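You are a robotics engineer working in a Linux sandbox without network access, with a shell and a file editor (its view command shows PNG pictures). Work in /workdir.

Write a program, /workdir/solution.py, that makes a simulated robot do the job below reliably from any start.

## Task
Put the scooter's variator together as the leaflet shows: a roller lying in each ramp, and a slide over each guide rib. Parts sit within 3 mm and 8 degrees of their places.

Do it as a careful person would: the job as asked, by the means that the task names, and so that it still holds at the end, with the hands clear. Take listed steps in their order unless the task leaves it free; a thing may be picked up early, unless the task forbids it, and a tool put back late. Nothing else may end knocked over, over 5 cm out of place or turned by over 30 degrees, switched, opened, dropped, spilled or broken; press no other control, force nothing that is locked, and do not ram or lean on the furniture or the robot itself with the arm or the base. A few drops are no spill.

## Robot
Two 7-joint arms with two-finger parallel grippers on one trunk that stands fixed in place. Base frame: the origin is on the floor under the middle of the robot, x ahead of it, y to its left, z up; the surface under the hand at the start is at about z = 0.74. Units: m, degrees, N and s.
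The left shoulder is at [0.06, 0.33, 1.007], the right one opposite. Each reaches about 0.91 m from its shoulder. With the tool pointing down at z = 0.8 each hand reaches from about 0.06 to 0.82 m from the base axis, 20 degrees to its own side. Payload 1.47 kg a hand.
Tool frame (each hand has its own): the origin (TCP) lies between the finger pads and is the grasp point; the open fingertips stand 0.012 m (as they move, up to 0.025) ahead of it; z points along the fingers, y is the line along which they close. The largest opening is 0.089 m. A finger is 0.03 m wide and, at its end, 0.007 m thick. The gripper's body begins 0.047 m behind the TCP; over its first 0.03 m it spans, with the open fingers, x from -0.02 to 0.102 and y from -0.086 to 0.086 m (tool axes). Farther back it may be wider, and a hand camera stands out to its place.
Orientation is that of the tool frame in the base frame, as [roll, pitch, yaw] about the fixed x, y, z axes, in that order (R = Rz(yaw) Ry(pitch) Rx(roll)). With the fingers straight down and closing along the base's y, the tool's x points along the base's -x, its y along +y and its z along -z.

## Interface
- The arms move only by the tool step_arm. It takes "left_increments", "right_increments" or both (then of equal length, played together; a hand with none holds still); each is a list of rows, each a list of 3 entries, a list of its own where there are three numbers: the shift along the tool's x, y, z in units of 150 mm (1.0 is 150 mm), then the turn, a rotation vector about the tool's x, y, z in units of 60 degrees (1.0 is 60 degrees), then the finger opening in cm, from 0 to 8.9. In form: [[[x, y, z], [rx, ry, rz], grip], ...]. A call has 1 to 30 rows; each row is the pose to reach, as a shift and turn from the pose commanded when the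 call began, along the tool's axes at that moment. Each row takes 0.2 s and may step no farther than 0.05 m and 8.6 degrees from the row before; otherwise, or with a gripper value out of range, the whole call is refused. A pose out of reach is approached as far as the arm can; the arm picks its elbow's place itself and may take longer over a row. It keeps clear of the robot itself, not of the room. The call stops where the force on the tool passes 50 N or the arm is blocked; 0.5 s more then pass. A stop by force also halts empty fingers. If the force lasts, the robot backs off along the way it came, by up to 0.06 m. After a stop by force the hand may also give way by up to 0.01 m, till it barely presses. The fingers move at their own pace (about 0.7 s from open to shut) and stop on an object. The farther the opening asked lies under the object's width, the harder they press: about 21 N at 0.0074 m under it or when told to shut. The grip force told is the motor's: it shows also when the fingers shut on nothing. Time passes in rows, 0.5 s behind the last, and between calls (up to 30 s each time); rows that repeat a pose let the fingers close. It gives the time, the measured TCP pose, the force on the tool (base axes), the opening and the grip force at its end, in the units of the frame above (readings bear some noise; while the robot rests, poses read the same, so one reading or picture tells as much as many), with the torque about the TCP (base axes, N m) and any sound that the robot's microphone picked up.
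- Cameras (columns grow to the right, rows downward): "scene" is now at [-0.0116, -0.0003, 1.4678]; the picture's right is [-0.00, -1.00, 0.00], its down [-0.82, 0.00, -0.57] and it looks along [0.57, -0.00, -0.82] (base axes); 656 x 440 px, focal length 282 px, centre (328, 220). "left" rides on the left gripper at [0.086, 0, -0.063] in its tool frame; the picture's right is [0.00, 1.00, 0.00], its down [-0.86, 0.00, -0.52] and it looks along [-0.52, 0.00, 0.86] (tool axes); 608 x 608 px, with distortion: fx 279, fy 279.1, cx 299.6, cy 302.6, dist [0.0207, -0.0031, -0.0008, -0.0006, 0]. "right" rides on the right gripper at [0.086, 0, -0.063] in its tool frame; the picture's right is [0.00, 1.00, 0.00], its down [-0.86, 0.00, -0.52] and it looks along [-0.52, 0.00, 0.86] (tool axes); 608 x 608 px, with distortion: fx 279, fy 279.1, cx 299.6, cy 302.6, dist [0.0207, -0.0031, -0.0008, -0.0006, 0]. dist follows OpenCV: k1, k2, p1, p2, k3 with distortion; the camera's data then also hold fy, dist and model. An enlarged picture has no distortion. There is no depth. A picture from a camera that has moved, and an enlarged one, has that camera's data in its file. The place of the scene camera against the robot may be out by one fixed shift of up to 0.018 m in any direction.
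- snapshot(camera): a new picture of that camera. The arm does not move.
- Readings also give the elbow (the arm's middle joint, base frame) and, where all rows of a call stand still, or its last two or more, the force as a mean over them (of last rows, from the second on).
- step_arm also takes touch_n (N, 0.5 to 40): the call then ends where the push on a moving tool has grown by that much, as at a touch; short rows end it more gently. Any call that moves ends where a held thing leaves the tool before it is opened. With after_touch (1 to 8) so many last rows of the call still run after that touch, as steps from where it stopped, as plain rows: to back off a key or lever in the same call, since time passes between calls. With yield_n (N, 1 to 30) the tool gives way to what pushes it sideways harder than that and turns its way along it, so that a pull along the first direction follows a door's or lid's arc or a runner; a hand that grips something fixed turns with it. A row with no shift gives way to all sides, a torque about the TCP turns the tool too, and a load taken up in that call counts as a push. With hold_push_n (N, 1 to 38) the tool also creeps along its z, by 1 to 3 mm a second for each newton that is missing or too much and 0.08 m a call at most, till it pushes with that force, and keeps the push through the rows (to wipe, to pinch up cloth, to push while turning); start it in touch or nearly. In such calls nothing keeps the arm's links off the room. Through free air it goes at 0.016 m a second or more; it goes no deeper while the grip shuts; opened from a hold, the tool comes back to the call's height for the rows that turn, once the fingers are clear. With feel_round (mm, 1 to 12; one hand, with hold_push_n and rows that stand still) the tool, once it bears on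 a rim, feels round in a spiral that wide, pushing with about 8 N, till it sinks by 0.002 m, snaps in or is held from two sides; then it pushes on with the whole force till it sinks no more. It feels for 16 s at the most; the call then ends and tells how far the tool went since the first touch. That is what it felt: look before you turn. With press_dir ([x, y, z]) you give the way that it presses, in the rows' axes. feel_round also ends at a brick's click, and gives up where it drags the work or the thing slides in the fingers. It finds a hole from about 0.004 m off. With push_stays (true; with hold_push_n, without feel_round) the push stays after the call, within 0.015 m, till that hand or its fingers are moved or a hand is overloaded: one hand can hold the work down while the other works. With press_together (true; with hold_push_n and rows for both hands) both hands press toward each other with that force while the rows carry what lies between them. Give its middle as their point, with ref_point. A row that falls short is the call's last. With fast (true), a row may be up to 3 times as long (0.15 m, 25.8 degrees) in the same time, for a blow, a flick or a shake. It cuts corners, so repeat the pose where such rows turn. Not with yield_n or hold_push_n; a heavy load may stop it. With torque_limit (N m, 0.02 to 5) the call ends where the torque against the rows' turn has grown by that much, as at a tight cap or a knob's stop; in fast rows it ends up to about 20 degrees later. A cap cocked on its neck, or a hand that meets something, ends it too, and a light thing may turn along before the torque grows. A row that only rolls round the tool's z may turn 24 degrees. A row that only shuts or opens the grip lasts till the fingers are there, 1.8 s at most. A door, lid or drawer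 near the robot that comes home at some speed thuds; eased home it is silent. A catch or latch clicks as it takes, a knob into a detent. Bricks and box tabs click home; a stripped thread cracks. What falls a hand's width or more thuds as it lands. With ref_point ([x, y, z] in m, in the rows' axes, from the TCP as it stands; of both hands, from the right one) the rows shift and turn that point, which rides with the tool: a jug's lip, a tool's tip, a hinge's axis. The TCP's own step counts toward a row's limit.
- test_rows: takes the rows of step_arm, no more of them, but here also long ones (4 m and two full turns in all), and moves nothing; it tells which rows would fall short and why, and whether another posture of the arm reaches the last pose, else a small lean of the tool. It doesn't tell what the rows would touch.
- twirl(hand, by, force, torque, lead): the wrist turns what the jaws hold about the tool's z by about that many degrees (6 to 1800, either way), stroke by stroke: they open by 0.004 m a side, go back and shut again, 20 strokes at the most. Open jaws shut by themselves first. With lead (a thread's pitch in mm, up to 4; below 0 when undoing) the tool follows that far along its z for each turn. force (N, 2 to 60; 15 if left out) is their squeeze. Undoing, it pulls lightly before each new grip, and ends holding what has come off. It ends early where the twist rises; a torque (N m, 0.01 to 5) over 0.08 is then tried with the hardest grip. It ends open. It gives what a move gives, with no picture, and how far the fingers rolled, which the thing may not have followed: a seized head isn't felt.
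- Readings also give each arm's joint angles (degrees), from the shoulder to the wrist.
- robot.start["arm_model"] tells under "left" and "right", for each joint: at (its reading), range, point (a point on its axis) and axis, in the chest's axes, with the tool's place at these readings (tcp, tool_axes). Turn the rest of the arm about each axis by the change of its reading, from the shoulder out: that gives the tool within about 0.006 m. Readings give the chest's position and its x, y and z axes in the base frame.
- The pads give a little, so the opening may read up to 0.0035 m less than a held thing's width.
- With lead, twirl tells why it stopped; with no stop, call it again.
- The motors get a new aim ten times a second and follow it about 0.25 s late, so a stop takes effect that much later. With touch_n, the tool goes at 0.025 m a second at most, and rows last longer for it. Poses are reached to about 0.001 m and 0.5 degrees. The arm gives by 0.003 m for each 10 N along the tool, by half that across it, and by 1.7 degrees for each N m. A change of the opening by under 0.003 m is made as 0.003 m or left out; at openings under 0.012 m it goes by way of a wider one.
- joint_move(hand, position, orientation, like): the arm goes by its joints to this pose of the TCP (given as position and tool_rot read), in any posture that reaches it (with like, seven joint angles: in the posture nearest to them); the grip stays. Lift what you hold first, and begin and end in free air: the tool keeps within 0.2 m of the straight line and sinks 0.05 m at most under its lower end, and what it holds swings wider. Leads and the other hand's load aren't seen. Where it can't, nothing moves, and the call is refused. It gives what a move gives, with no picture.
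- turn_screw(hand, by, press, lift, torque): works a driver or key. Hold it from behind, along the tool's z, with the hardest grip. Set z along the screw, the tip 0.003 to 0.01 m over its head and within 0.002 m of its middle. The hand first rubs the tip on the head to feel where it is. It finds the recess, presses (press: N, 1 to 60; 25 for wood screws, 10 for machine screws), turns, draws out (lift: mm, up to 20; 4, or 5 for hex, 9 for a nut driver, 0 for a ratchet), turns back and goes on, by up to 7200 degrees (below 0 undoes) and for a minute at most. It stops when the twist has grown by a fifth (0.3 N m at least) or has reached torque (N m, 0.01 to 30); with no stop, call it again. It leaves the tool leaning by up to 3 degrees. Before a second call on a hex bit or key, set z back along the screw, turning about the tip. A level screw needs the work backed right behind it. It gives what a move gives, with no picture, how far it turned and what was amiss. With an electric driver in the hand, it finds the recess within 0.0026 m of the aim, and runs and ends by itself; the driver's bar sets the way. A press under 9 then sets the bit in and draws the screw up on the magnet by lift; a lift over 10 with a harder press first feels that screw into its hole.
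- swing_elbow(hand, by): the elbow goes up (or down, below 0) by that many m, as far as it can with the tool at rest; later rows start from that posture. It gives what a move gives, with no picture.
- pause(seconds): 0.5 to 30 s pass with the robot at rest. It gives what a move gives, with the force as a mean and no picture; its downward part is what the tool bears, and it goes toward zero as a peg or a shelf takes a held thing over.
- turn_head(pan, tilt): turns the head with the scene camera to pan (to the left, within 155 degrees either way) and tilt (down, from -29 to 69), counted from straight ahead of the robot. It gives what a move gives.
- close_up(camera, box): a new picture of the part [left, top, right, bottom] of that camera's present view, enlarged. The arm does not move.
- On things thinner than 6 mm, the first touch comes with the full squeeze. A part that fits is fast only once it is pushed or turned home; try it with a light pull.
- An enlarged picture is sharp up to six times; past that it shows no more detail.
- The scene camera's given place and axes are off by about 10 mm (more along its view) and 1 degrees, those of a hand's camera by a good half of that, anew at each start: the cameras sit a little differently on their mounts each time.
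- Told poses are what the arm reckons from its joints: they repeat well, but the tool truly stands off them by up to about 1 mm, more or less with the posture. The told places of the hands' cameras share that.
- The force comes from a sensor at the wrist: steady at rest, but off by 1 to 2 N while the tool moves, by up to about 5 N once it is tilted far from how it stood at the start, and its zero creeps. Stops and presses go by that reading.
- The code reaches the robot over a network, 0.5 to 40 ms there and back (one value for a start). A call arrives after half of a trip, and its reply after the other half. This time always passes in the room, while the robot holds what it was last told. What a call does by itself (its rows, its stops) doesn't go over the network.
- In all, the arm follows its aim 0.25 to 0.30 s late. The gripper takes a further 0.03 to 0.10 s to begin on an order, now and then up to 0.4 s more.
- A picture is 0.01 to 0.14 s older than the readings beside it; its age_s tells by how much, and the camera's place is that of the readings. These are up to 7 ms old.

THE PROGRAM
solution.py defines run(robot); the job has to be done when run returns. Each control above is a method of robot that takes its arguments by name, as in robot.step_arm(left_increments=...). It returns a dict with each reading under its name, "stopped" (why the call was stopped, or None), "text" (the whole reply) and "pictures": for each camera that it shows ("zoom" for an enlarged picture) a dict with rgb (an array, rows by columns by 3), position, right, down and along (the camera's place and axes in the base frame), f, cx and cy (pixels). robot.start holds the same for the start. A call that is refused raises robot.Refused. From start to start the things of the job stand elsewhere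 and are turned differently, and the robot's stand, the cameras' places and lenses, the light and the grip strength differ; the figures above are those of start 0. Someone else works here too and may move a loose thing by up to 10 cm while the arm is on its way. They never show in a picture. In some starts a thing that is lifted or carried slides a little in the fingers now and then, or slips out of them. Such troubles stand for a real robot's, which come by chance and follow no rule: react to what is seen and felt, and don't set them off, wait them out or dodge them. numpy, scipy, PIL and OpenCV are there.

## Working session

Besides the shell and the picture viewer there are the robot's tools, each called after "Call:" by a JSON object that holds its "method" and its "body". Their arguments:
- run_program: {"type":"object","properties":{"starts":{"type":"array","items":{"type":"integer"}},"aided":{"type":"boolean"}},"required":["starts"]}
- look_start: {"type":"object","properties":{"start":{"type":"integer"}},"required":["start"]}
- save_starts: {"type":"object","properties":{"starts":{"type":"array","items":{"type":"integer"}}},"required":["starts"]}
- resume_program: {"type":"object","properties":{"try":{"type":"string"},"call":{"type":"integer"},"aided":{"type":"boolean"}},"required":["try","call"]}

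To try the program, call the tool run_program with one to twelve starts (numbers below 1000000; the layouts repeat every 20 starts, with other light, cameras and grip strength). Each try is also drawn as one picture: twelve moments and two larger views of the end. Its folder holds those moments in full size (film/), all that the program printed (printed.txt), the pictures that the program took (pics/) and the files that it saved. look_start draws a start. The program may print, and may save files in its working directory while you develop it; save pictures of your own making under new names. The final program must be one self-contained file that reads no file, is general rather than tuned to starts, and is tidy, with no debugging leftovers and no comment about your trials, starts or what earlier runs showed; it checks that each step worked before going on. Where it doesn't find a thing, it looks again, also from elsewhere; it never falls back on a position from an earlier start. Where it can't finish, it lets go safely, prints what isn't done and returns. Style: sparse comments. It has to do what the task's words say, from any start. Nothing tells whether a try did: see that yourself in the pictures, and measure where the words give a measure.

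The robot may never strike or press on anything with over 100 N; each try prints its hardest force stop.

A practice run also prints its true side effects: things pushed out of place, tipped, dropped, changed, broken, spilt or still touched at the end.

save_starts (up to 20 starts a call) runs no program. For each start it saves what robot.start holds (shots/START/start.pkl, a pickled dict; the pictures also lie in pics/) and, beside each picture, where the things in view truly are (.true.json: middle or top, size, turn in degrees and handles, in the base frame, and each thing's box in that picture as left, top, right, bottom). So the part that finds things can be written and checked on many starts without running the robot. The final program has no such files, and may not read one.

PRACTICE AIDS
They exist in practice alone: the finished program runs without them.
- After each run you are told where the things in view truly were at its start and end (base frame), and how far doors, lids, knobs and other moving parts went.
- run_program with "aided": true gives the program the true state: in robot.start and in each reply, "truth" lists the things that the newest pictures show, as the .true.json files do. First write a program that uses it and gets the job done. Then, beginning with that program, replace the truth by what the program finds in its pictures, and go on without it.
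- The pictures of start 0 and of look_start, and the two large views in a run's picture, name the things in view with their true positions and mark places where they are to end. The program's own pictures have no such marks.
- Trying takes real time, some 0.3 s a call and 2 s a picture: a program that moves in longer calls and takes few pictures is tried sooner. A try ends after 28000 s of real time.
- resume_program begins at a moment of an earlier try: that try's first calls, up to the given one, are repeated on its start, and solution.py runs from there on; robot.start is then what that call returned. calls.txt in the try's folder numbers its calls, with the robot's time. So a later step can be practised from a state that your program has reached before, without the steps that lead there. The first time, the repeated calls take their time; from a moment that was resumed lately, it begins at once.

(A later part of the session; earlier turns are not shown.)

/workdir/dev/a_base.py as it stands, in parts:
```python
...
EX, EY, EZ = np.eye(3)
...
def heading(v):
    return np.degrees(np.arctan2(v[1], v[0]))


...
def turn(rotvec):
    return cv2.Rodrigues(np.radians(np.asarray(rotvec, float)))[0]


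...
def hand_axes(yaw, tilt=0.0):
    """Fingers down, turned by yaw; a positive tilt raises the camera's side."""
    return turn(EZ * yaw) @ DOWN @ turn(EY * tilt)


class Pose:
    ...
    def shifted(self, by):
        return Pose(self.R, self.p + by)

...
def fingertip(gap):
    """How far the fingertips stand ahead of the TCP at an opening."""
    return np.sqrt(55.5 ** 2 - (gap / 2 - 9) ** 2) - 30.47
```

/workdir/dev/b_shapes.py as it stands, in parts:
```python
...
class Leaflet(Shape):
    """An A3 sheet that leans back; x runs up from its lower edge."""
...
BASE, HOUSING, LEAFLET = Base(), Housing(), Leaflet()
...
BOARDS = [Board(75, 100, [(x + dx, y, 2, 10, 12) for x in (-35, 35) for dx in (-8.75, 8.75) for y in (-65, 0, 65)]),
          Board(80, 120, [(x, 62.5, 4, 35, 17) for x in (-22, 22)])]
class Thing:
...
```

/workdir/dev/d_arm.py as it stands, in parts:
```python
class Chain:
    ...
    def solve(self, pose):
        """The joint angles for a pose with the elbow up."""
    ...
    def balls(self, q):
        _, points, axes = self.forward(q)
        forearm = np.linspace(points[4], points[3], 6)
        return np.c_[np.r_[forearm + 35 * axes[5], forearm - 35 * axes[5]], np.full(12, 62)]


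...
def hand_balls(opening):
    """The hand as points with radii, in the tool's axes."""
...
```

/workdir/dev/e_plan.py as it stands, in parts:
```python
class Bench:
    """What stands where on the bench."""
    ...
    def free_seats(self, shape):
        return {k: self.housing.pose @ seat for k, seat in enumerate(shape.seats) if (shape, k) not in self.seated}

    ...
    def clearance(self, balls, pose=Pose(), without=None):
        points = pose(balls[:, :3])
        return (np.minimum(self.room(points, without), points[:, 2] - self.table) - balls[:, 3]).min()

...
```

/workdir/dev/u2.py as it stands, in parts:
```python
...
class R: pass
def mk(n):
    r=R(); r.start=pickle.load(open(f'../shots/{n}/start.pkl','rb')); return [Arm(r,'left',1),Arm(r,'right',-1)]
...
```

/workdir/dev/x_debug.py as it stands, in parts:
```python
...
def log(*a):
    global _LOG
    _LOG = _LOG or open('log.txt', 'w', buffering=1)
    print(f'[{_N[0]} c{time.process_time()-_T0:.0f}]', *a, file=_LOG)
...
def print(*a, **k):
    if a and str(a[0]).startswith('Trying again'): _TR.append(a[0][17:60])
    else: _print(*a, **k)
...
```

```bash
cd /workdir/dev; cat c_vision.py x_debug.py L.py u2.py u3.py; cat ../odd.py; cat ../tr.sh
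```

```text
class Picture:
    def __init__(self, data, correction, white):
        axes = Rotation.from_matrix(np.array([data["right"], data["down"], data["along"]]).T).as_matrix()
        self.told = Pose(axes, 1000 * np.array(data["position"]))
        self.eye, self.white = self.told @ correction, white
        self.f, self.centre = data["f"], vec(data["cx"], data["cy"]) - 0.5
        self.rgb = cv2.GaussianBlur(np.asarray(data["rgb"], np.float32), (0, 0), 0.8)
        self.size = vec(*self.rgb.shape[1::-1])

    def project(self, points):
        local = self.eye.local(points)
        return local[..., :2] / np.maximum(local[..., 2:], 1) * self.f + self.centre

    def shows(self, points, margin=4):
        uv = self.project(points)
        return ((uv > margin) & (uv < self.size - margin)).all(-1)

    def scale(self, point):
        return self.f / self.eye.local(point)[2]

    def at_height(self, uv, z):
        rays = (uv - self.centre) / self.f @ self.eye.R[:, :2].T + self.eye.R[:, 2]
        return self.eye.p + rays * ((z - self.eye.p[2]) / rays[..., 2:])

    def sample(self, uv, cell=1.0):
        rgb = self.rgb if cell < 1.5 else cv2.GaussianBlur(self.rgb, (0, 0), 0.4 * cell)
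        return cv2.remap(rgb, uv.astype(np.float32), None, cv2.INTER_CUBIC, borderMode=cv2.BORDER_REPLICATE)

    def colours(self, points=None):
        """Lightness and the lean toward green and toward blue, of each pixel or of the given points."""
        rgb = self.rgb if points is None else self.sample(self.project(points)[None]).clip(0)
        red, green, blue = np.moveaxis(np.log((rgb + 3) / self.white), 2, 0)
        return np.exp(green), green - 0.62 * red - 0.38 * blue, blue - green

    def colour_agreement(self, thing, others):
        points = thing.pose(0.8 * thing.shape.edges[:, :3])
        front = points + 0.5 * thing.shape.radius * unit(self.eye.p - points)
        hidden = np.any([other.hides(front, self.eye.p) for other in others], axis=0)
        right = thing.shape.coloured(*self.colours(points))[0] & ~hidden
        return min(1, right.sum() / (1 + (~hidden).sum()) / thing.shape.fill)

    def covered(self, things, z, margin):
        """The pixels where one of the things stands before the level z."""
        rows, columns = self.rgb.shape[:2]
        points = self.at_height(np.mgrid[1:columns + 1:3, 1:rows + 1:3].T, z)
        mask = np.any([thing.hides(points.reshape(-1, 3), self.eye.p, margin) for thing in things], axis=0)
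        return mask.reshape(points.shape[:2]).repeat(3, 0).repeat(3, 1)[:rows, :columns]

    def marks(self, mask, points):
        u, v = np.moveaxis(np.clip(np.round(self.project(points)), 0, self.size - 1).astype(int), -1, 0)
        return mask[v, u] & self.shows(points, 0)

    def trace(self, edges):
        uv = self.project(edges[:, :3])
        along = unit(self.project(edges[:, :3] + 0.01 * edges[:, 3:]) - uv)
        return uv, along, along[:, ::-1] * [-1, 1]

    def nearest_steps(self, uv, along, across, reach):
        """How many pixels across each edge the likeliest step in colour lies; nan where there is none."""
        offsets = np.arange(-np.ceil(reach) - 1, np.ceil(reach) + 1.1, 0.5)
        lines = [self.sample((uv + k * along)[:, None] + offsets[:, None] * across[:, None]) for k in (-1.5, 0, 1.5)]
        profile = sum(lines) / 3
        light = profile[:, 1:-1].mean(2) + 30
        step = norm(profile[:, 2:] - profile[:, :-2]) / light
        askew = norm(lines[0] - lines[2])[:, 1:-1] / 3 / light
        before, peak, after = step[:, :-2], step[:, 1:-1], step[:, 2:]
        found = (peak > before) & (peak >= after) & (peak > 0.025) & (askew[:, 1:-1] < 0.6 * peak)
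        at = offsets[2:-2] + found * 0.25 * (before - after) / np.minimum(before - 2 * peak + after, -1e-9)
        weight = found * peak / (peak + 0.1) * np.exp(-3 * (at / reach) ** 2)
        return np.where(found.any(1), (weight * at).sum(1) / (weight.sum(1) + 1e-9), np.nan)

    def edge_field(self, uv, cell, half):
        """The directions of edges, as doubled angles, on a grid round a pixel."""
        steps = np.arange(-half, half + 1) * cell
        patch = np.log(np.maximum(self.sample(uv + np.dstack(np.meshgrid(steps, steps)), cell), 0) + 25)
        gy, gx = np.gradient(patch, axis=(0, 1))
        field = np.dstack([(gx * gx - gy * gy).sum(2), 2 * (gx * gy).sum(2)])
        energy = (gx * gx + gy * gy).sum(2)
        field /= (0.4 * energy + 0.6 * cv2.GaussianBlur(energy, (0, 0), 2) + 0.05 ** 2)[..., None]
        return cv2.GaussianBlur(field, (0, 0), 0.8)


def match(picture, shape, point, turns, reach, others=()):
    """The shape in each of the turns, shifted on the level to where it suits the picture; best first."""
    grain = max(shape.grain, 0.8 / picture.scale(point))
    cell = grain * picture.scale(point)
    models = [Thing(shape, Pose(R, point)).edges_from(picture.eye.p, others) for R in turns]
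    middle = np.vstack(models + [np.r_[point, EX]])[:, :3].mean(0)
    origin = picture.project(middle)
    half = int(abs(picture.project(np.vstack(models)[:, :3]) - origin).max(initial=0) / cell) + 2
    shift = int(reach / grain) + 1
    field = picture.edge_field(origin, cell, half + shift)
    far = 0.08 * (np.mgrid[-shift:shift + 1, -shift:shift + 1] ** 2).sum(0) / shift ** 2
    things = []
    for R, edges in zip(turns, models):
        uv, _, across = picture.trace(edges)
        (u, v), (nx, ny) = np.round((uv - origin) / cell).astype(int).T + half, across.T
        template = np.zeros((2 * half + 1, 2 * half + 1, 2), np.float32)
        np.add.at(template, (v, u), np.c_[nx * nx - ny * ny, 2 * nx * ny])
        _, score, _, at = cv2.minMaxLoc(cv2.matchTemplate(field, template, cv2.TM_CCORR) / (len(u) + 10) - far)
        moved = picture.at_height(origin + (vec(*at) - shift) * cell, middle[2])
        things.append(Thing(shape, Pose(R, point + moved - middle), score))
    return sorted(things, key=lambda thing: -thing.score)


def refine(views, pose, reach, spread, others=(), axes=np.eye(3)):
    """Draw a pose onto the edges in views (pairs of picture and shape). spread tells how far it may shift along and
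    turn about the axes. Gives the pose and the share of the edges that the pictures bear out."""
    start = pose
    hold = np.kron(np.eye(2), axes.T) / np.array(spread, float)[:, None]
    for count in range(30):
        slopes, misses, hits = [], [], []
        for picture, shape in views:
            edges = Thing(shape, pose).edges_from(picture.eye.p, others)
            edges = edges[picture.shows(edges[:, :3])]
            if len(edges) < 15:
                return start, 0.0
            pixels = max(2.5, reach * picture.scale(pose.p))
            uv, along, across = picture.trace(edges)
            miss = picture.nearest_steps(uv, along, across, pixels)
            local = picture.eye.local(edges[:, :3])
            slope = np.c_[across, -(across * local[:, :2]).sum(1) / local[:, 2]] @ picture.eye.R.T * picture.f / local[:, 2:]
            weight = np.nan_to_num(0.5 / (1 + (miss / (0.5 * pixels)) ** 2))
            slopes.append(np.c_[slope, np.radians(np.cross(edges[:, :3] - pose.p, slope))] * weight[:, None])
            misses.append(np.nan_to_num(miss) * weight)
            hits.append(np.nan_to_num(np.exp(-0.5 * (miss / max(1, 0.18 * picture.scale(pose.p))) ** 2)))
        back = hold @ np.r_[start.p - pose.p, turn_of(start.R @ pose.R.T)]
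        step = np.linalg.lstsq(np.vstack(slopes + [hold]), np.concatenate(misses + [back]), rcond=None)[0]
        pose = Pose(turn(step[3:]) @ pose.R, pose.p + step[:3])
        if count > 20 or abs(np.vstack(slopes) @ step).max() < 0.04 * pixels:
            if pixels == 2.5:
                break
            reach *= 0.55
    return pose, np.concatenate(hits).mean()


def locate(picture, shape, point, turns, reach, spread, others=(), tries=12, axes=np.eye(3)):
    best = Thing(shape, Pose(None, point))
    for count, thing in enumerate(match(picture, shape, point, turns, reach, others)[:tries]):
        thing = match(picture, shape, thing.pose.p, [thing.pose.R], 5 * shape.grain, others)[0]
        pose, score = refine([(picture, shape)], thing.pose, 3 * shape.grain, spread, others, axes)
        if score > best.score:
            best = Thing(shape, pose, score)
        if count >= 3 and best.score > 0.75:
            break
    return best


def is_mat(light, green, blue):
    return (between(green, 0.06, 0.33) < 0) & (blue > -0.3)


def is_wood(light, green, blue):
    return (between(green, -0.09, 0.05) < 0) & (between(blue, -0.5, -0.17) < 0)


def is_red(light, green, blue):
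    return (green < -0.3) & (blue > -0.45)


def grounded(thing, eye, table, known):
    """The thing moved along the line of sight till it rests on the table or on a known thing."""
    ray = unit(thing.pose.p - eye)
    points = thing.pose(thing.shape.edges[:, :3])
    shifts = ((table - points[:, 2].min()) / ray[2] - np.arange(0, 90, 0.5))[:, None] * ray
    gaps = either(*[other.distance(points + shifts[:, None]).min(1) for other in known])
    return Thing(thing.shape, thing.pose.shifted(shifts[np.argmax(gaps > -1)]), thing.score)


def detect(picture, shape, mask, level, others, ground=None):
    """The parts of one shape that account for the blobs of a mask; they lie near a level and amid the ground."""
    blobs = cv2.morphologyEx(mask.astype(np.uint8), cv2.MORPH_OPEN, np.ones((2, 2)))
    _, labels, stats, centres = cv2.connectedComponentsWithStats(blobs)
    found = []
    for label in range(1, len(stats)):
        middle = picture.at_height(centres[label], level)
        size = shape.radius * picture.scale(middle)
        if size < 4 or stats[label, 2:4].max() > 6 * size or stats[label, 4] < 0.12 * size ** 2:
            continue
        if ground is not None and picture.marks(ground, middle + circle(1.6 * shape.radius, 0, 4)[:, :3]).mean() < 0.35:
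            continue
        blob = np.argwhere(labels == label)[:, ::-1]
        while len(blob) >= 0.12 * size ** 2:
            thing = locate(picture, shape, picture.at_height(blob.mean(0), level), shape.turns, shape.radius,
                           (10, 10, 5, 8, 8, 15), others + found, 5)
            own = thing.hides(picture.at_height(blob, level - 34), picture.eye.p, 3)
            thing.score *= picture.colour_agreement(thing, others)
            if thing.score < 0.5 or own.mean() < 0.3 or not picture.shows(thing.pose(shape.edges[:, :3])).all():
                break
            found.append(thing)
            blob = blob[~own]
    return found


def on_bench(picture, shapes, table, known):
    """The parts that a picture shows beside the known things, the surest first."""
    colours = picture.colours()
    ground = is_mat(*colours) | is_wood(*colours) | is_red(*colours) | PLATE.coloured(*colours)
    free = ~picture.covered(known, table + 14, 2.5)
    found = []
    for shape in shapes:
        found += detect(picture, shape, shape.coloured(*colours) & free, table + 14, known + found, ground)
    found.sort(key=lambda thing: -thing.score)
    return [grounded(thing.levelled(), picture.eye.p, table, known) for thing in found]


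def in_housing(picture, shape, known):
    """The parts that lie astray in or on the housing, which is the first of the known things."""
    housing = known[0].pose
    if shape in (SLEEVE, PLATE):
        fits = [locate(picture, shape, housing(point), shape.turns, 25, (10, 10, 10, 15, 15, 15), known, 4)
                for point in circle(28, 56, 30)[:, :3]]
        return [max(fits, key=lambda thing: thing.score).levelled()]
    level = housing.p[2] + (44 if shape is ROLLER else 58)
    rows, columns = picture.rgb.shape[:2]
    out = norm(picture.at_height(np.mgrid[:columns, :rows].T, level - 6)[..., :2] - housing.p[:2])
    free = ~picture.covered(known[shape is ROLLER:], level - 6, 1.5) & (out < (60 if shape is ROLLER else 45))
    return [thing.levelled() for thing in detect(picture, shape, shape.coloured(*picture.colours()) & free, level, known)]


# ---- development hooks ----
import pickle, time, traceback, os
np.set_printoptions(suppress=True, precision=1, linewidth=200)
_T0 = time.process_time(); _F = None; _N = [0, 0]; _LOG = None
def log(*a):
    global _LOG
    _LOG = _LOG or open('log.txt', 'w', buffering=1)
    print(f'[{_N[0]} c{time.process_time()-_T0:.0f}]', *a, file=_LOG)
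def ps(P):
    u = P.R[2]; return f'{P.p} yaw{heading(P.R[:,1])-90:.0f} tilt{np.degrees(np.arctan2(u[0],-u[2])):.0f} roll{np.degrees(np.arcsin(u[1])):.0f}'
def nm(s): return type(s).__name__
def ts(t): return 'None' if t is None else f'{nm(t.shape)} {t.pose.p} up{t.pose.R[2].round(2).tolist()} yaw{heading(t.pose.R[:,0]):.0f} s{t.score:.2f}'
class _Spy:
    def __init__(s, r): s.r = r; s.start = r.start; s.Refused = r.Refused
    def __getattr__(s, k):
        def f(**a):
            try: o = getattr(s.r, k)(**a)
            except s.Refused as e: log('  REFUSED', k, e); raise
            _N[0] += 1; s.last = o
            if o.get('stopped'): log('  STOP', o['stopped'][:150])
            for key in o:
                if 'sound' in key or 'heard' in key: log('  SOUND', o[key])
            return o
        return f
_locate, _refine = locate, refine
def _show(who, picture, t, others, point, R):
    im = np.clip(picture.rgb[..., ::-1], 0, 255).astype('u1').copy()
    for u, v in np.clip(picture.project(t.edges_from(picture.eye.p, others)[:, :3]), -99, 999): cv2.circle(im, (int(u*16), int(v*16)), 22, (255, 0, 255), -1, cv2.LINE_AA, 4)
    cv2.imwrite(f'f{_N[0]:03d}_{who[:4]}.jpg', im)
    col = f'c{picture.colour_agreement(t, others):.1f}' if t.shape in ORDER else ''
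    log('   ', who[:7], ts(t) if who == 'examine' else f's{t.score:.2f}', col, 'd', t.pose.p - point, turn_of(t.pose.R @ R.T) if who != 'examine' else '')
def locate(picture, shape, point, turns, reach, spread, others=(), tries=12, axes=np.eye(3)):
    t = _locate(picture, shape, point, turns, reach, spread, others, tries, axes)
    who = traceback.extract_stack()[-2].name
    if who in ('refit_housing', 'examine', 'pick', 'inspect'): _show(who, picture, t, others, point, turns[0])
    return t
def refine(views, pose, reach, spread, others=(), axes=np.eye(3)):
    o = _refine(views, pose, reach, spread, others, axes)
    st = [f.name for f in traceback.extract_stack()[-3:-1] if f.name[0] != '<']
    if st[-1] == 'inspect' or st[-1] == 'confirm' and abs(wrap(heading(pose.R[:, 0]) - heading(_F.bench.housing.pose.R[:, 0]), 30)) < 1:
        _show(st[-1], views[0][0], Thing(views[0][1], *o), others, pose.p, pose.R)
    return o
def _wrap(cls, name, fmt):
    g = getattr(cls, name)
    def f(s, *a, **k):
        o = g(s, *a, **k); m = fmt(s, o, *a)
        if m: log(name, m)
        return o
    setattr(cls, name, f)
_decide = decide
def decide(options, what):
    t = time.process_time(); search = best_of(options); c = 0
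    try:
        while c < NEVER: c += next(search)
    except StopIteration as end:
        o = end.value
        d = (f'{o.arm.name} {ps(o.tool)} w{o.grip.width} open{o.opening} clr{_F.bench.clearance(hand_balls(o.opening), o.tool):.1f}' if isinstance(o, Pick) else
             f'{ps(o.tool)} seat{o.seat is not None} clr{_F.bench.clearance(hand_balls(_F.active.grip.width+SLACK), o.tool):.1f}' if isinstance(o, Put) else
             f'{o[0].name} {ps(o[1])}' if what == 'look there' else f'{len(o[0])} z{o[0][0].p[2]:.0f} {o[1] if o[1] is None else o[1].round()}')
        if what != 'get there' or c > 5: log('  plan', what, f'cost{c:.1f} {time.process_time()-t:.1f}s', d)
        return o
    log('  NO PLAN', what, f'{time.process_time()-t:.1f}s')
    raise Trouble(f"found no way to {what}")
def _rel(s, o, t):
    P = s.housing.pose.inverse() @ t.pose
    if norm(P.p[:2]) < 60: return f'{nm(t.shape)} r{norm(P.p[:2]):.2f} a{heading(P.p):.1f} z{P.p[2]:.2f} zaxis{heading(P.R[:,2]):.1f}/{angle_between(P.R[:,2],EZ):.1f} yaw{heading(P.R[:,0]):.1f} ' + ('LOOSE' if t in s.loose else 'SEATED')
_wrap(Bench, 'note', _rel)
_wrap(Arm, 'feel', lambda s, o, P, f: f'left{o:.1f} err{s.pose.p-P.p} F{s.robot.last[s.name+"_wrist_force"]} q{s.joints.round()}')
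_wrap(Arm, 'set_opening', lambda s, o, a: f'{a} gap{s.gap:.1f} F{s.robot.last[s.name+"_wrist_force"]} sq{s.robot.last[s.name+"_finger_force"]}')
_wrap(Arm, 'calibrate', lambda s, o: f'{o} {s.camera.correction.p} {turn_of(s.camera.correction.R)}')
_wrap(Fitter, 'measure_housing', lambda s, o, a: f'{o.p} {heading(o.R[:,0]):.1f} white{a.camera.white} {s.scene.white}')
_wrap(Fitter, 'survey', lambda s, o: '\n   '.join([''] + [ts(t) for t in s.bench.fixtures + s.bench.loose]))
_wrap(Fitter, 'scan', lambda s, o, *a: '; '.join(f'{nm(t.shape)} {t.pose.p.round()} {t.score:.2f}' for t in s.bench.loose))
_wrap(Fitter, 'inspect', lambda s, o, a: f'held {a.held.pose.p}')
_wrap(Fitter, 'scan_housing', lambda s, o, *a: f'seated {len(s.bench.seated)}')
def _dump(s, o):
    b = s.bench; f = lambda t: (nm(t.shape) + (str(BOARDS.index(t.shape)) if t.shape in BOARDS else ''), t.pose.R, t.pose.p, t.score)
    if not os.path.exists('bench.pkl'): pickle.dump(dict(h=f(b.housing), fx=[f(t) for t in b.fixtures], loose=[f(t) for t in b.loose], clutter=b.clutter.astype('f2'), spots=b.spots), open('bench.pkl', 'wb'))
_wrap(Fitter, 'survey', _dump)
_init = Fitter.__init__
def _init2(s, r):
    global _F
    _F = s; _init(s, r)
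Fitter.__init__ = _init2
_tinit = Trouble.__init__
Trouble.__init__ = lambda s, m: (_tinit(s, m), log('TROUBLE', m))[0]
_run = run
_print = print
_TR = []
def print(*a, **k):
    if a and str(a[0]).startswith('Trying again'): _TR.append(a[0][17:60])
    else: _print(*a, **k)
def run(robot):
    try: _run(_Spy(robot))
    except Exception: log(traceback.format_exc()); print(traceback.format_exc()[-600:])
    print('calls', _N[0], 'cpu', round(time.process_time()-_T0), 'seated', _F.bench and len(_F.bench.seated), {t: _TR.count(t) for t in _TR})
import json, glob, os, sys, pickle
D=os.path.dirname(os.path.abspath(__file__))
for _f in 'a_base b_shapes c_vision d_arm e_plan f_task'.split(): exec(compile(open(f'{D}/{_f}.py').read(),_f+'.py','exec'))
np.set_printoptions(suppress=True, precision=1, linewidth=200)
def pic(path, corr=None, white=(190,175,155)):
    path=path[:-4] if path.endswith('.png') else path
    d=json.load(open(path+'.json')); d['rgb']=cv2.imread(path+'.png')[...,::-1]
    return Picture(d, corr or Pose(), vec(*white))
def draw(p, things, others=(), s=1):
    im=cv2.resize(np.clip(p.rgb[...,::-1],0,255).astype('u1'),None,fx=s,fy=s,interpolation=cv2.INTER_CUBIC)
    for t in things:
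        for u,v in np.clip((p.project(t.edges_from(p.eye.p,[o for o in others if o is not t])[:,:3])+.5)*s-.5,-99,9999): cv2.circle(im,(int(u*16),int(v*16)),22,(255,0,255),-1,cv2.LINE_AA,4)
    return im
def mont(ims, cols, size, out='/tmp/m.png'):
    ims=[cv2.resize(i,(size,size*i.shape[0]//i.shape[1]),interpolation=cv2.INTER_AREA) for i in ims]
    ims+= [0*ims[0]]*(-len(ims)%cols)
    cv2.imwrite(out,np.vstack([np.hstack(ims[i:i+cols]) for i in range(0,len(ims),cols)]))
from L import *
class R: pass
def mk(n):
    r=R(); r.start=pickle.load(open(f'../shots/{n}/start.pkl','rb')); return [Arm(r,'left',1),Arm(r,'right',-1)]
def follow(ch,q,poses,w=np.ones(7)):
    q=q.copy()
    for P in poses:
        for _ in range(4):
            t,pts,ax=ch.forward(q)
            e=np.r_[(P.p-t.p)/300,np.radians(turn_of(P.R@t.R.T))]
            J=np.c_[np.cross(ax,t.p-pts)/300,ax].T*w
            q+=w*np.degrees(np.linalg.pinv(J)@e)
    return q
if __name__=='__main__':
  arms=mk(4)
  for a,g in zip(arms,([7.4,-40.8,-36.8,128.1,-23.2,86.7,-140.8],[24.5,-50.9,-44.5,126.7,-33.1,94,-129.7])):
    print(a.joints, follow(a.chain,a.joints,a.line(a.pose,a.parking,10)),np.array(g),sep='\n')
  a=arms[0]
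  print(follow(a.chain,vec(20.1,17.5,-1.4,105,-0.3,87.5,-1.1),a.line(Pose(hand_axes(160,-30),(450,200,900)),Pose(hand_axes(20),(450,100,900)),10)),[17.3,1.6,13.3,126.8,-0.7,51.8,-128.7])
from u2 import *
arms=mk(3); a=arms[1]
for q in ([-6,93,64,115,-34,-18,-65],[64,64,17,72,-52,116,157],[67,60,17,81,-61,107,154]):
    t,p,_=a.chain.forward(vec(*q)); print(t.p,p[3],p[4],p[6])
b=Bench(Pose(None,(500,0,740))); b.seated[SLEEVE,0]=SLEEVE.seats[0]
for k in (1,5): b.seated[ROLLER,k]=ROLLER.seats[k]
seat=b.housing.pose@ROLLER.seats[0]
for tilt in (12,16,20):
  for z in (7.4,8.4,9.4):
    print(tilt,z,[round(min(b.clearance(hand_balls(o),seat@Pose(turn(-90*EX))@Pose(turn(tilt*EY)@hand_axes(0),(x,0,z))@Pose(None,-fingertip(14)*EZ)) for o in (14,16.4)),1).item() for x in np.arange(-9,-4.9,.5)])
T=seat@ROLLER.hands[0]
for t in b.known(): print(type(t.shape).__name__,[t.distance(T(hand_balls(o)[:,:3])).min().round(2) for o in (14,16.4)])
import sys,re,glob
# print unusual log lines
for d in sorted(sum((glob.glob(f'/workdir/runs/{a}*') for a in sys.argv[1:]),[])):
    print('==',d.split('/')[-1]); n=0; last=''
    for l in open(d+'/log.txt'):
        l=re.sub(' +',' ',l.rstrip()); show=False
        if 'plan take' in l or 'plan put' in l: last=' '.join(l.split()[3:6])
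        if re.search('TROUBLE|REFUSED|SOUND|LOOSE|NO PLAN|Traceback|scan_h',l): show=True
        if 'STOP' in l and 'as much as was asked' not in l: show=True
        m=re.search(r'(feel|set_opening).*F\[(.*?)\]',l)
        if m and (sum(float(v)**2 for v in m[2].split(','))>16 or 'feel' in l and 'left0.0' not in l): show=True; l=l.split(' q[')[0]+' '+last
        m=re.search(r'plan (take.*|get there) cost([\d.]+)',l)
        if m and float(m[2])>13: show=True
        m=re.search(r'(inspect|pick|refit_h|confirm|examine).* s(0\.\d\d) (c\d\.\d)? ?d \[(.*?)\]( \[(.*?)\])?',l)
        if m and (float(m[2])<.66 or (m[3] and float(m[3][1:])<.7 and m[1] in 'confirm examine') or sum(float(v)**2 for v in m[4].split())>(25 if m[1]=='examine' else 7) or m[6] and m[1]!='confirm' and sum(float(v)**2 for v in m[6].split())>12): show=True
        if show:
            n+=1
            if n<=25: print(l[:150])
#!/bin/bash
# tr.sh run [max troubles] [before] [after]
grep -m ${2:-3} -B ${3:-4} -A ${4:-0} -E "TROUBLE" runs/$1/log.txt | cut -c1-190
```

```bash
cd /workdir; grep -n "plan take\|plan put\|SEATED\|LOOSE\|TROUBLE" runs/013_start4/log.txt | cut -c1-150 | head -50; sed -n '/survey/,+18p' runs/013_start4/log.txt | head -20
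```

```text
30:[37 c38]   plan take a sleeve cost1.7 1.8s right [ 544.4 -272.5  792.4] yaw-66 tilt0 roll0 w24 open36.0 clr6.0
36:[44 c39]   plan put a sleeve down cost1.7 0.1s [636.5  65.6 807.8] yaw-45 tilt-0 roll-0 seatTrue clr2.2
40:[47 c39]   plan put a sleeve down cost1.8 0.1s [636.7  65.3 808.1] yaw-45 tilt-0 roll-0 seatTrue clr2.2
44:[53 c39] note Sleeve r0.12 a-89.3 z29.32 zaxis-83.8/1.2 yaw3.0 SEATED
47:[57 c41]   plan take a roller cost2.6 0.9s left [529.3 116.3 773.9] yaw60 tilt-0 roll-0 w14 open26.0 clr6.0
53:[64 c41]   plan put a roller down cost0.7 0.0s [611.2  65.2 811.5] yaw0 tilt-15 roll-0 seatTrue clr2.5
57:[67 c42]   plan put a roller down cost0.7 0.0s [611.7  65.3 811.1] yaw-0 tilt-15 roll0 seatTrue clr2.5
61:[73 c42] note Roller r25.59 a149.9 z39.59 zaxis59.8/90.9 yaw149.8 SEATED
65:[76 c50]   plan take a roller cost26.6 6.4s left [684.3   4.1 775.1] yaw-206 tilt-0 roll-0 w18 open23.0 clr0.9
71:[83 c50]   plan put a roller down cost15.0 0.1s [459.1  39.1 767.1] yaw-225 tilt0 roll0 seatFalse clr3.2
74:[85 c50]   plan put a roller down cost14.3 0.1s [456.7  37.  767.2] yaw-240 tilt0 roll0 seatFalse clr3.3
77:[87 c50]   plan put a roller down cost14.3 0.1s [456.7  36.9 767.3] yaw-240 tilt0 roll0 seatFalse clr3.4
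84:[96 c52]   plan take a roller cost3.1 1.0s left [442.8  43.3 774.4] yaw30 tilt-0 roll0 w14 open26.0 clr6.0
90:[103 c52]   plan put a roller down cost0.4 0.0s [649.9  87.9 811.1] yaw60 tilt15 roll0 seatTrue clr2.5
94:[106 c53]   plan put a roller down cost0.0 0.0s [649.7  87.8 811. ] yaw60 tilt15 roll0 seatTrue clr2.5
98:[112 c53] note Roller r25.88 a28.8 z39.19 zaxis-60.9/89.1 yaw29.1 SEATED
101:[114 c55]   plan take a roller cost3.7 0.7s left [723.5 168.3 774.1] yaw-218 tilt-0 roll-0 w14 open22.0 clr4.0
107:[121 c55]   plan put a roller down cost1.0 0.0s [624.2  43.7 811. ] yaw60 tilt-15 roll0 seatTrue clr1.3
111:[124 c56]   plan put a roller down cost0.4 0.0s [624.4  44.1 811.2] yaw60 tilt-15 roll0 seatTrue clr1.3
115:[130 c56] note Roller r25.82 a-149.9 z39.41 zaxis119.2/90.8 yaw-150.8 SEATED
118:[132 c57]   plan take a roller cost3.0 0.6s left [743.5 266.3 774.4] yaw45 tilt-0 roll0 w14 open26.0 clr6.0
120:[134 c57] TROUBLE a roller is no longer where it was
135:[144 c71]   plan take a roller cost3.0 0.8s right [503.5  -9.2 773.9] yaw2 tilt-0 roll-0 w14 open26.0 clr6.0
141:[151 c71]   plan put a roller down cost2.7 0.0s [649.9  44.1 811.2] yaw-60 tilt15 roll-0 seatTrue clr1.5
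145:[154 c72]   plan put a roller down cost2.3 0.0s [649.4  43.3 811.6] yaw-60 tilt15 roll-0 seatTrue clr1.5
149:[160 c72] note Roller r25.73 a-90.4 z39.10 zaxis180.0/90.6 yaw-90.0 SEATED
152:[164 c73]   plan take a roller cost3.3 0.4s left [765.3 346.7 774.3] yaw-173 tilt0 roll-0 w14 open26.0 clr6.0
158:[171 c74]   plan put a roller down cost0.6 0.0s [623.9  87.4 811.6] yaw-240 tilt15 roll0 seatTrue clr1.3
162:[174 c75]   plan put a roller down cost0.6 0.0s [623.9  88.  810.8] yaw-240 tilt15 roll0 seatTrue clr1.3
166:[180 c75] note Roller r25.71 a89.5 z39.12 zaxis-0.8/89.0 yaw89.2 SEATED
169:[182 c77]   plan take a roller cost16.4 1.1s left [762.7 201.6 770.7] yaw-177 tilt30 roll0 w14 open26.0 clr3.9
175:[189 c78]   plan put a roller down cost14.7 0.0s [594.9 425.7 774.7] yaw-180 tilt-0 roll0 seatFalse clr10.8
178:[191 c78]   plan put a roller down cost14.0 0.0s [594.8 425.6 774.5] yaw-210 tilt-0 roll0 seatFalse clr8.0
181:[193 c78]   plan put a roller down cost14.0 0.0s [595.  425.5 774.7] yaw-225 tilt-0 roll0 seatFalse clr10.9
184:[195 c78]   plan put a roller down cost14.0 0.0s [594.9 425.4 774.7] yaw-240 tilt0 roll0 seatFalse clr10.8
187:[197 c78]   plan put a roller down cost14.0 0.0s [594.9 425.3 774.6] yaw-255 tilt0 roll0 seatFalse clr10.8
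190:[199 c79]   plan put a roller down cost14.0 0.0s [594.8 425.3 774.6] yaw90 tilt0 roll0 seatFalse clr10.7
193:[201 c79]   plan put a roller down cost14.0 0.0s [594.8 425.4 774.4] yaw75 tilt0 roll0 seatFalse clr10.5
196:[203 c79]   plan put a roller down cost14.0 0.0s [594.7 425.3 774.4] yaw60 tilt-0 roll0 seatFalse clr10.5
199:[205 c79]   plan put a roller down cost14.0 0.0s [594.6 425.2 774.4] yaw45 tilt-0 roll0 seatFalse clr10.5
202:[207 c79]   plan put a roller down cost14.0 0.0s [594.5 425.1 774.6] yaw45 tilt-0 roll0 seatFalse clr10.7
209:[216 c82]   plan take a roller cost14.2 1.8s left [586.7 416.2 772.7] yaw45 tilt-0 roll0 w14 open26.0 clr6.0
215:[223 c82]   plan put a roller down cost14.1 0.0s [594.6 425.4 772.1] yaw45 tilt-0 roll-0 seatFalse clr8.2
218:[225 c82]   plan put a roller down cost14.0 0.0s [594.5 425.4 772.3] yaw45 tilt0 roll-0 seatFalse clr8.4
225:[234 c85]   plan take a roller cost14.2 1.6s left [594.4 425.3 772.8] yaw45 tilt-0 roll0 w14 open26.0 clr6.0
231:[241 c85]   plan put a roller down cost14.0 0.0s [594.5 425.4 772.8] yaw45 tilt-0 roll0 seatFalse clr8.9
238:[250 c88]   plan take a roller cost14.2 1.7s left [590.5 421.4 772.7] yaw45 tilt-0 roll0 w14 open26.0 clr6.0
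244:[257 c88]   plan put a roller down cost14.0 0.0s [594.4 425.3 772.4] yaw45 tilt-0 roll-0 seatFalse clr8.5
247:[259 c88]   plan put a roller down cost14.0 0.0s [593.4 423.9 774.5] yaw45 tilt0 roll0 seatFalse clr10.6
254:[268 c90]   plan take a roller cost14.2 1.6s left [592.6 422.7 772.7] yaw45 tilt-0 roll0 w14 open26.0 clr6.0
[33 c36] survey 
   Leaflet [793.6  70.  740.9] up[0.88, -0.0, 0.47] yaw3 s0.00
   Base [636.6  65.5 738.9] up[-0.0, -0.0, 1.0] yaw90 s0.00
   Board [ 585.3 -133.6  738.9] up[-0.0, 0.0, 1.0] yaw-90 s0.87
   Board [586.  265.2 738.9] up[0.0, -0.0, 1.0] yaw90 s0.78
   Slide [ 419.1 -163.2  747.4] up[-0.0, 0.0, 1.0] yaw-108 s0.90
   Plate [ 723.6 -152.3  750.7] up[0.19, 0.01, 0.98] yaw-179 s0.87
   Slide [ 616.1 -246.9  747.4] up[0.0, -0.0, 1.0] yaw141 s0.87
   Roller [524.1 108.2 747.9] up[0.0, 1.0, -0.0] yaw60 s0.80
   Roller [731.1 163.  747.9] up[0.0, 1.0, 0.0] yaw142 s0.79
   Slide [673.  119.5 754.4] up[-0.0, 0.0, 1.0] yaw41 s0.77
   Sleeve [ 544.2 -271.5  757.9] up[0.0, 0.0, 1.0] yaw86 s0.76
   Roller [675.1   9.5 755. ] up[0.0, 1.0, -0.0] yaw62 s0.73
   Roller [751.1 272.3 747.9] up[0.0, 1.0, 0.0] yaw40 s0.72
   Roller [757.  345.7 747.9] up[0.0, 1.0, 0.0] yaw9 s0.70
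   Roller [511.8  -7.7 747.9] up[-0.0, 1.0, -0.0] yaw-179 s0.70
   Sleeve [659.8 121.7 781.3] up[0.0, 0.96, 0.27] yaw-17 s0.60
[33 c36]   plan look there cost6.7 0.0s right [ 533.  -252.2  874.7] yaw-60 tilt0 roll0
[37 c36]     examine Sleeve [ 544.4 -272.5  758.5] up[-0.0, 0.0, 1.0] yaw0 s0.91 c1.0 d [ 0.3 -1.   0.6] 
[142 c70] survey 
```

```bash
cd /workdir; ./tr.sh 013_start15 2 14; echo; ./tr.sh 013_start14 6 5
```

```text
[95 c54] set_opening 10 gap18.1 F[-0.1, 0.3, 0.1] sq19.5
[97 c54]     inspect s0.82 c1.0 d [-0.  -0.7  0.6] [-0.1  0.   0. ]
[97 c54] inspect held [-5.4 -0.  24.5]
[97 c55]   plan put a roller down cost21.3 0.2s [ 615.5 -289.2  766.4] yaw-240 tilt60 roll0 seatFalse clr2.8
[99 c55]     inspect s0.80 c1.0 d [-0.   0.   0.1] [-0. -0.  0.]
[99 c55] inspect held [-5.4 -0.  24.4]
[99 c55]   plan put a roller down cost20.3 0.0s [ 615.5 -289.2  766.3] yaw-240 tilt60 roll0 seatFalse clr2.7
[101 c55]   STOP stopped in row 10 (right hand): the force on the tool changed by as much as was asked; the commanded pose now lies on the row's line, as far along as 
[101 c55] feel left1.8 err[1.1 0.9 1.1] F[0.0, -0.5, 0.7] q[ 39.  40. -19. 112. -71.  51. 143.]
[102 c55] set_opening 20.4 gap20.7 F[-0.1, -0.5, 0.4] sq0.1
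[104 c55]   plan look there cost6.8 0.0s right [ 621.5 -296.7  869.1] yaw-240 tilt15 roll0
[106 c56]     examine Roller [ 620.7 -302.4  748. ] up[-0.0, 1.0, 0.0] yaw30 s0.92 c1.0 d [-5.2  1.8 -2.5] 
[106 c56]   plan look there cost6.0 0.1s left [320.8 185.9 860.5] yaw40 tilt30 roll0
[106 c57]   NO PLAN get there 0.8s
[106 c57] TROUBLE found no way to get there
[106 c57]   NO PLAN get there 0.8s
[106 c57] TROUBLE found no way to get there

   Sleeve [632.8 -92.7 759.8] up[0.0, 0.72, 0.7] yaw-99 s0.54
[35 c32]   plan look there cost5.7 0.0s right [321.9 -95.9 869.3] yaw-40 tilt15 roll0
[37 c32]     examine Sleeve [316.  -90.6 749.9] up[-0.0, 1.0, 0.01] yaw92 s0.79 c1.0 d [ 0.8 -0.3 -0.7] 
[37 c33]   plan take a sleeve cost11.3 0.7s left [343.3 -89.5 765.7] yaw2 tilt60 roll0 w24 open36.0 clr3.0
[42 c34]     pick s0.50 c1.0 d [-0.9 -1.5  0. ] [-0.   0.  -0.6]
[42 c34] TROUBLE a sleeve is no longer where it was
--
[79 c84] scan Sleeve [315. -87. 751.] 0.61; Sleeve [642. -99. 756.] 0.52; Roller [604. 150. 755.] 0.79; Roller [609.  92. 755.] 0.85; Plate [593.  -3. 754.] 0.87; Slide [405. 100. 747.] 0.80
[79 c84]   plan look there cost8.4 0.0s left [715.5 425.3 865.5] yaw60 tilt0 roll0
[82 c86] scan Sleeve [315. -87. 751.] 0.61; Sleeve [642. -99. 756.] 0.52; Roller [604. 150. 755.] 0.79; Roller [609.  92. 755.] 0.85; Plate [593.  -3. 754.] 0.87; Slide [405. 100. 747.] 0.80
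[82 c87]   plan look there cost9.9 0.8s right [ 680.6 -135.6  875.9] yaw-60 tilt-20 roll0
[83 c88]   NO PLAN get there 0.6s
[83 c88] TROUBLE found no way to get there
--
[90 c89] set_opening 16 gap24.1 F[-0.3, 0.2, -0.1] sq27.5
[92 c90]     inspect s0.91 c1.0 d [0.4 0.  0.9] [-0.   0.3 -0. ]
[92 c90] inspect held [-6.1 -0.  25.1]
[92 c90]   plan put a sleeve down cost8.5 0.0s [522.5 101.6 806.7] yaw-135 tilt60 roll-0 seatTrue clr2.5
[92 c91]   NO PLAN get there 1.0s
[92 c91] TROUBLE found no way to get there
```

```bash
cd /workdir/dev; cat > B.py <<'EOF'
from u2 import *
SH={'Sleeve':SLEEVE,'Roller':ROLLER,'Plate':PLATE,'Slide':SLIDE,'Base':BASE,'Leaflet':Leaflet(4),'Board0':BOARDS[0],'Board1':BOARDS[1],'Housing':HOUSING}
def th(t): return Thing(SH[t[0]],Pose(t[1],t[2]),t[3])
def load(run):
    d=pickle.load(open(f'../runs/{run}/bench.pkl','rb'))
    b=Bench(th(d['h']).pose); b.fixtures=[th(t) for t in d['fx']]; b.loose=[th(t) for t in d['loose']]
    b.clutter=d['clutter'].astype(float); b.spots=d['spots']
    return b, mk(int(run.split('start')[1])%20)
def ps(P):
    u = P.R[2]; return f'{P.p} yaw{heading(P.R[:,1])-90:.0f} tilt{np.degrees(np.arctan2(u[0],-u[2])):.0f} roll{np.degrees(np.arcsin(u[1])):.0f}'
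EOF
cat > v1.py <<'EOF'
from B import *
for run in ('013_start4','013_start6','013_start18'):
  b,arms=load(run); print(run,b.centre.p,b.fixtures[0].pose.p)
  b.seated[SLEEVE,0]=SLEEVE.seats[0]
  for k,seat in b.free_seats(ROLLER).items():
    a=heading(seat.p-b.centre.p)
    if abs(a)>70: continue
    for h in ROLLER.hands:
      T=seat@h
      for arm in arms:
        q=arm.chain.solve(T); q2=arm.chain.solve(T.shifted(80*EZ)); q3=arm.chain.solve(T.shifted(40*EZ))
        print(round(a),ps(T),arm.name[0],'clr%.1f'%b.clearance(hand_balls(16.4),T), None if q is None else (q.round(), round(b.clearance(arm.chain.balls(q)))), None if q3 is None else q3[3].round(), None if q2 is None else q2[3].round())
EOF
python3 v1.py; python3 -c "
import pickle
s=pickle.load(open('/workdir/shots/4/start.pkl','rb')); print(s['arm_model']['left'])"
```

```text
013_start4 [636.6  65.5 738.9] [793.6  70.  740.9]
60 [649.3  87.6 811.2] yaw60 tilt15 roll0 l clr2.5 (array([  18.,   45.,    0.,   78.,   17.,   61., -111.]), 234) 76.0 73.0
60 [649.3  87.6 811.2] yaw60 tilt15 roll0 r clr2.5 None None None
60 [649.3  87.6 811.2] yaw-120 tilt-15 roll0 l clr2.5 (array([18., 45.,  0., 78., 17., 61., 69.]), 234) 76.0 73.0
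60 [649.3  87.6 811.2] yaw-120 tilt-15 roll0 r clr2.5 None None None
-60 [649.3  43.5 811.2] yaw-60 tilt15 roll0 l clr2.5 (array([ 29.,  63.,   0.,  44.,  -8.,  86., 150.]), 231) 39.0 None
-60 [649.3  43.5 811.2] yaw-60 tilt15 roll0 r clr2.5 (array([ 28.,  58.,   0.,  55.,  16.,  68., -99.]), 168) 52.0 48.0
-60 [649.3  43.5 811.2] yaw-240 tilt-15 roll0 l clr2.5 (array([ 29.,  63.,   0.,  44.,  -8.,  86., -30.]), 231) 39.0 None
-60 [649.3  43.5 811.2] yaw-240 tilt-15 roll0 r clr2.5 (array([28., 58.,  0., 55., 16., 68., 81.]), 168) 52.0 48.0
0 [662.   65.5 811.2] yaw0 tilt15 roll0 l clr2.5 (array([  22.,   68.,    0.,   35.,    5.,   91., -159.]), 194) None None
0 [662.   65.5 811.2] yaw0 tilt15 roll0 r clr2.5 None None None
0 [662.   65.5 811.2] yaw-180 tilt-15 roll0 l clr2.5 (array([22., 68.,  0., 35.,  5., 91., 21.]), 194) None None
0 [662.   65.5 811.2] yaw-180 tilt-15 roll0 r clr2.5 None None None
013_start6 [637.3  64.3 739.6] [784.6  43.7 741.7]
60 [650.   86.4 811.9] yaw60 tilt15 roll0 l clr2.5 (array([  18.,   45.,    0.,   78.,   17.,   62., -111.]), 220) 76.0 73.0
60 [650.   86.4 811.9] yaw60 tilt15 roll0 r clr2.5 None None None
60 [650.   86.4 811.9] yaw-120 tilt-15 roll0 l clr2.5 (array([18., 45.,  0., 78., 17., 62., 69.]), 220) 76.0 73.0
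60 [650.   86.4 811.9] yaw-120 tilt-15 roll0 r clr2.5 None None None
-60 [650.   42.3 811.9] yaw-60 tilt15 roll0 l clr-0.7 (array([ 29.,  63.,   0.,  43.,  -8.,  86., 150.]), 219) 37.0 None
-60 [650.   42.3 811.9] yaw-60 tilt15 roll0 r clr-0.7 (array([ 28.,  58.,   0.,  55.,  16.,  68., -99.]), 172) 52.0 47.0
-60 [650.   42.3 811.9] yaw-240 tilt-15 roll0 l clr-0.7 (array([ 29.,  63.,   0.,  43.,  -8.,  86., -30.]), 219) 37.0 None
-60 [650.   42.3 811.9] yaw-240 tilt-15 roll0 r clr-0.7 (array([28., 58.,  0., 55., 16., 68., 81.]), 172) 52.0 47.0
0 [662.7  64.3 811.9] yaw0 tilt15 roll0 l clr2.5 (array([  22.,   69.,    0.,   33.,    6.,   92., -159.]), 181) None None
0 [662.7  64.3 811.9] yaw0 tilt15 roll0 r clr2.5 None None None
0 [662.7  64.3 811.9] yaw-180 tilt-15 roll0 l clr2.5 (array([22., 69.,  0., 33.,  6., 92., 21.]), 181) None None
0 [662.7  64.3 811.9] yaw-180 tilt-15 roll0 r clr2.5 None None None
013_start18 [636.8 -34.8 739.4] [769.4 -90.5 741.5]
60 [649.5 -12.7 811.8] yaw60 tilt15 roll0 l clr2.5 (array([  26.,   54.,    0.,   63.,   16.,   66., -102.]), 216) 60.0 56.0
60 [649.5 -12.7 811.8] yaw60 tilt15 roll0 r clr2.5 None None None
60 [649.5 -12.7 811.8] yaw-120 tilt-15 roll0 l clr2.5 (array([26., 54.,  0., 63., 16., 66., 78.]), 216) 60.0 56.0
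60 [649.5 -12.7 811.8] yaw-120 tilt-15 roll0 r clr2.5 None None None
-60 [649.5 -56.9 811.8] yaw-60 tilt15 roll0 l clr2.5 None None None
-60 [649.5 -56.9 811.8] yaw-60 tilt15 roll0 r clr2.5 (array([  20.,   47.,    0.,   74.,   17.,   62., -108.]), 184) 72.0 69.0
-60 [649.5 -56.9 811.8] yaw-240 tilt-15 roll0 l clr2.5 None None None
-60 [649.5 -56.9 811.8] yaw-240 tilt-15 roll0 r clr2.5 (array([20., 47.,  0., 74., 17., 62., 72.]), 184) 72.0 69.0
0 [662.2 -34.8 811.8] yaw0 tilt15 roll0 l clr2.5 None None None
0 [662.2 -34.8 811.8] yaw0 tilt15 roll0 r clr2.5 None None None
0 [662.2 -34.8 811.8] yaw-180 tilt-15 roll0 l clr2.5 None None None
0 [662.2 -34.8 811.8] yaw-180 tilt-15 roll0 r clr2.5 None None None
{'at': [39.44, -16.13, -14.61, 120.24, -4.15, 75.44, -153.55], 'range': [[-175.0, 175.0], [-116.0, 118.0], [-175.0, 175.0], [-3.0, 181.0], [-175.0, 175.0], [-95.0, 178.0], [-175.0, 175.0]], 'point': [[0.06, 0.33, 0.0], [0.06, 0.33, 0.0], [-0.0029, 0.3817, 0.2815], [0.0432, 0.3609, 0.2956], [0.36, 0.2098, 0.2842], [0.36, 0.2098, 0.2842], [0.4281, 0.176, 0.1872]], 'axis': [[0.0, 0.0, -1.0], [0.6353, 0.7723, 0.0], [0.2145, -0.1765, -0.9606], [0.4275, 0.9013, -0.0701], [-0.8667, 0.4307, 0.2515], [0.445, 0.8955, 0.0], [0.0002, 0.0, 1.0]], 'slides': [False, False, False, False, False, False, False], 'tcp': [0.428, 0.176, 0.0374], 'tool_axes': [[-1.0, -0.0004, 0.0002], [-0.0004, 1.0, 0.0], [-0.0002, 0.0, -1.0]]}
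```

```bash
cd /workdir/dev; cat > v2.py <<'EOF'
from B import *
arms=mk(3)
b=Bench(Pose(None,(500,0,740))); b.seated[SLEEVE,0]=SLEEVE.seats[0]
for k in (1,5): b.seated[ROLLER,k]=ROLLER.seats[k]
seat=b.housing.pose@ROLLER.seats[0]
H=lambda tilt,x,z,yaw=0: Pose(turn(-90*EX))@Pose(turn(tilt*EY)@hand_axes(yaw),(x,0,z))@Pose(None,-fingertip(14)*EZ)
xs=np.arange(-8,5,1.)
print('   ',xs)
for tilt in (-30,-20,-10,0,4,8,12,15):
  row=[]
  for x in xs:
    zs=[z for z in np.arange(5,16,.25) if min(b.clearance(hand_balls(o),seat@H(tilt,x,z)) for o in (14,16.4))>1.25]
    row.append(zs[0] if zs else 99)
  print(tilt,np.array(row))
for y in (15,-35,65):
  S=Pose(turn(EZ*-90),(637,y,740))@ROLLER.seats[1]
  for tilt in (0,4,8,12,15):
    print(y,tilt,[[None if (q:=a.chain.solve((S@H(tilt,-5,10,180)).shifted(dz*EZ))) is None else round(q[3]) for dz in (0,40,80)] for a in arms])
EOF
python3 v2.py; python3 - <<'EOF'
import glob,re
for f in sorted(glob.glob('/workdir/runs/*/log.txt')):
    m=[l for l in open(f) if 'measure_housing' in l]
    if m: print(f.split('/')[-2], m[-1].split('measure_housing')[1][:32])
EOF
```

```text
    [-8. -7. -6. -5. -4. -3. -2. -1.  0.  1.  2.  3.  4.]
-30 [99 99 99 99 99 99 99 99 99 99 99 99 99]
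-20 [99.  99.  99.  99.  99.  99.  99.  99.  15.  13.2 13.5 13.2 12.8]
-10 [99.  99.  99.  99.  99.  11.2 10.5 10.5 12.8 13.2 13.5 13.8 13.8]
0 [99.  99.   9.5  9.5  9.2  8.8 13.2 14.5 14.8 14.8 14.8 14.8 14.8]
4 [99.  99.   8.5  8.5  9.  12.5 15.  15.2 15.2 15.2 15.2 15.2 15.2]
8 [99.   8.8  8.2  8.2  9.2 14.8 15.8 99.  99.  99.  99.  99.  99. ]
12 [99.   8.8  8.   9.2 13.8 99.  99.  99.  99.  99.  99.  99.  99. ]
15 [99.   8.5  8.  11.5 15.5 99.  99.  99.  99.  99.  99.  99.  99. ]
15 0 [[67, 64, 61], [59, 57, 52]]
15 4 [[58, 54, 49], [48, 44, 35]]
15 8 [[45, 39, None], [None, None, None]]
15 12 [[None, None, None], [None, None, None]]
15 15 [[None, None, None], [None, None, None]]
-35 0 [[53, 50, 44], [71, 69, 65]]
-35 4 [[38, 28, None], [63, 60, 55]]
-35 8 [[None, None, None], [52, 48, 41]]
-35 12 [[None, None, None], [34, None, None]]
-35 15 [[None, None, None], [None, None, None]]
65 0 [[76, 74, 71], [39, 32, None]]
65 4 [[69, 66, 62], [None, None, None]]
65 8 [[59, 56, 51], [None, None, None]]
65 12 [[47, 43, 32], [None, None, None]]
65 15 [[29, None, None], [None, None, None]]
008_start1  [487.4 -35.5 739.6] 30.0 white[
009_start1  [487.7 -35.6 739.9] 30.0 white[
010_start0  [536.9 -34.2 739.4] 30.0 white[
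010_start2  [586.9  65.5 738.8] 30.0 white[
010_start3  [537.  -84.2 739.9] 30.0 white[
010_start4  [636.5  65.5 739.1] 30.1 white[
010_start6  [637.8  65.  739.1] 30.0 white[
010_start9  [537.3 115.1 739.5] 30.0 white[
012_start2  [586.8  65.3 738.8] 30.0 white[
012_start9  [537.4 114.8 739.2] 30.0 white[
013_start12  [487.4  14.4 739.7] 29.8 white[
013_start14  [537.1 114.4 739. ] 30.0 white[
013_start15  [487.2 -35.4 739.6] 29.9 white[
013_start18  [636.6 -34.8 739.3] 30.0 white[
013_start19  [485.6 -34.4 738.1] 30.1 white[
013_start3  [537.5 -84.3 740.1] 30.0 white[
013_start4  [636.4  65.6 739.3] 30.1 white[
013_start6  [638.3  65.1 738.7] 29.9 white[
```

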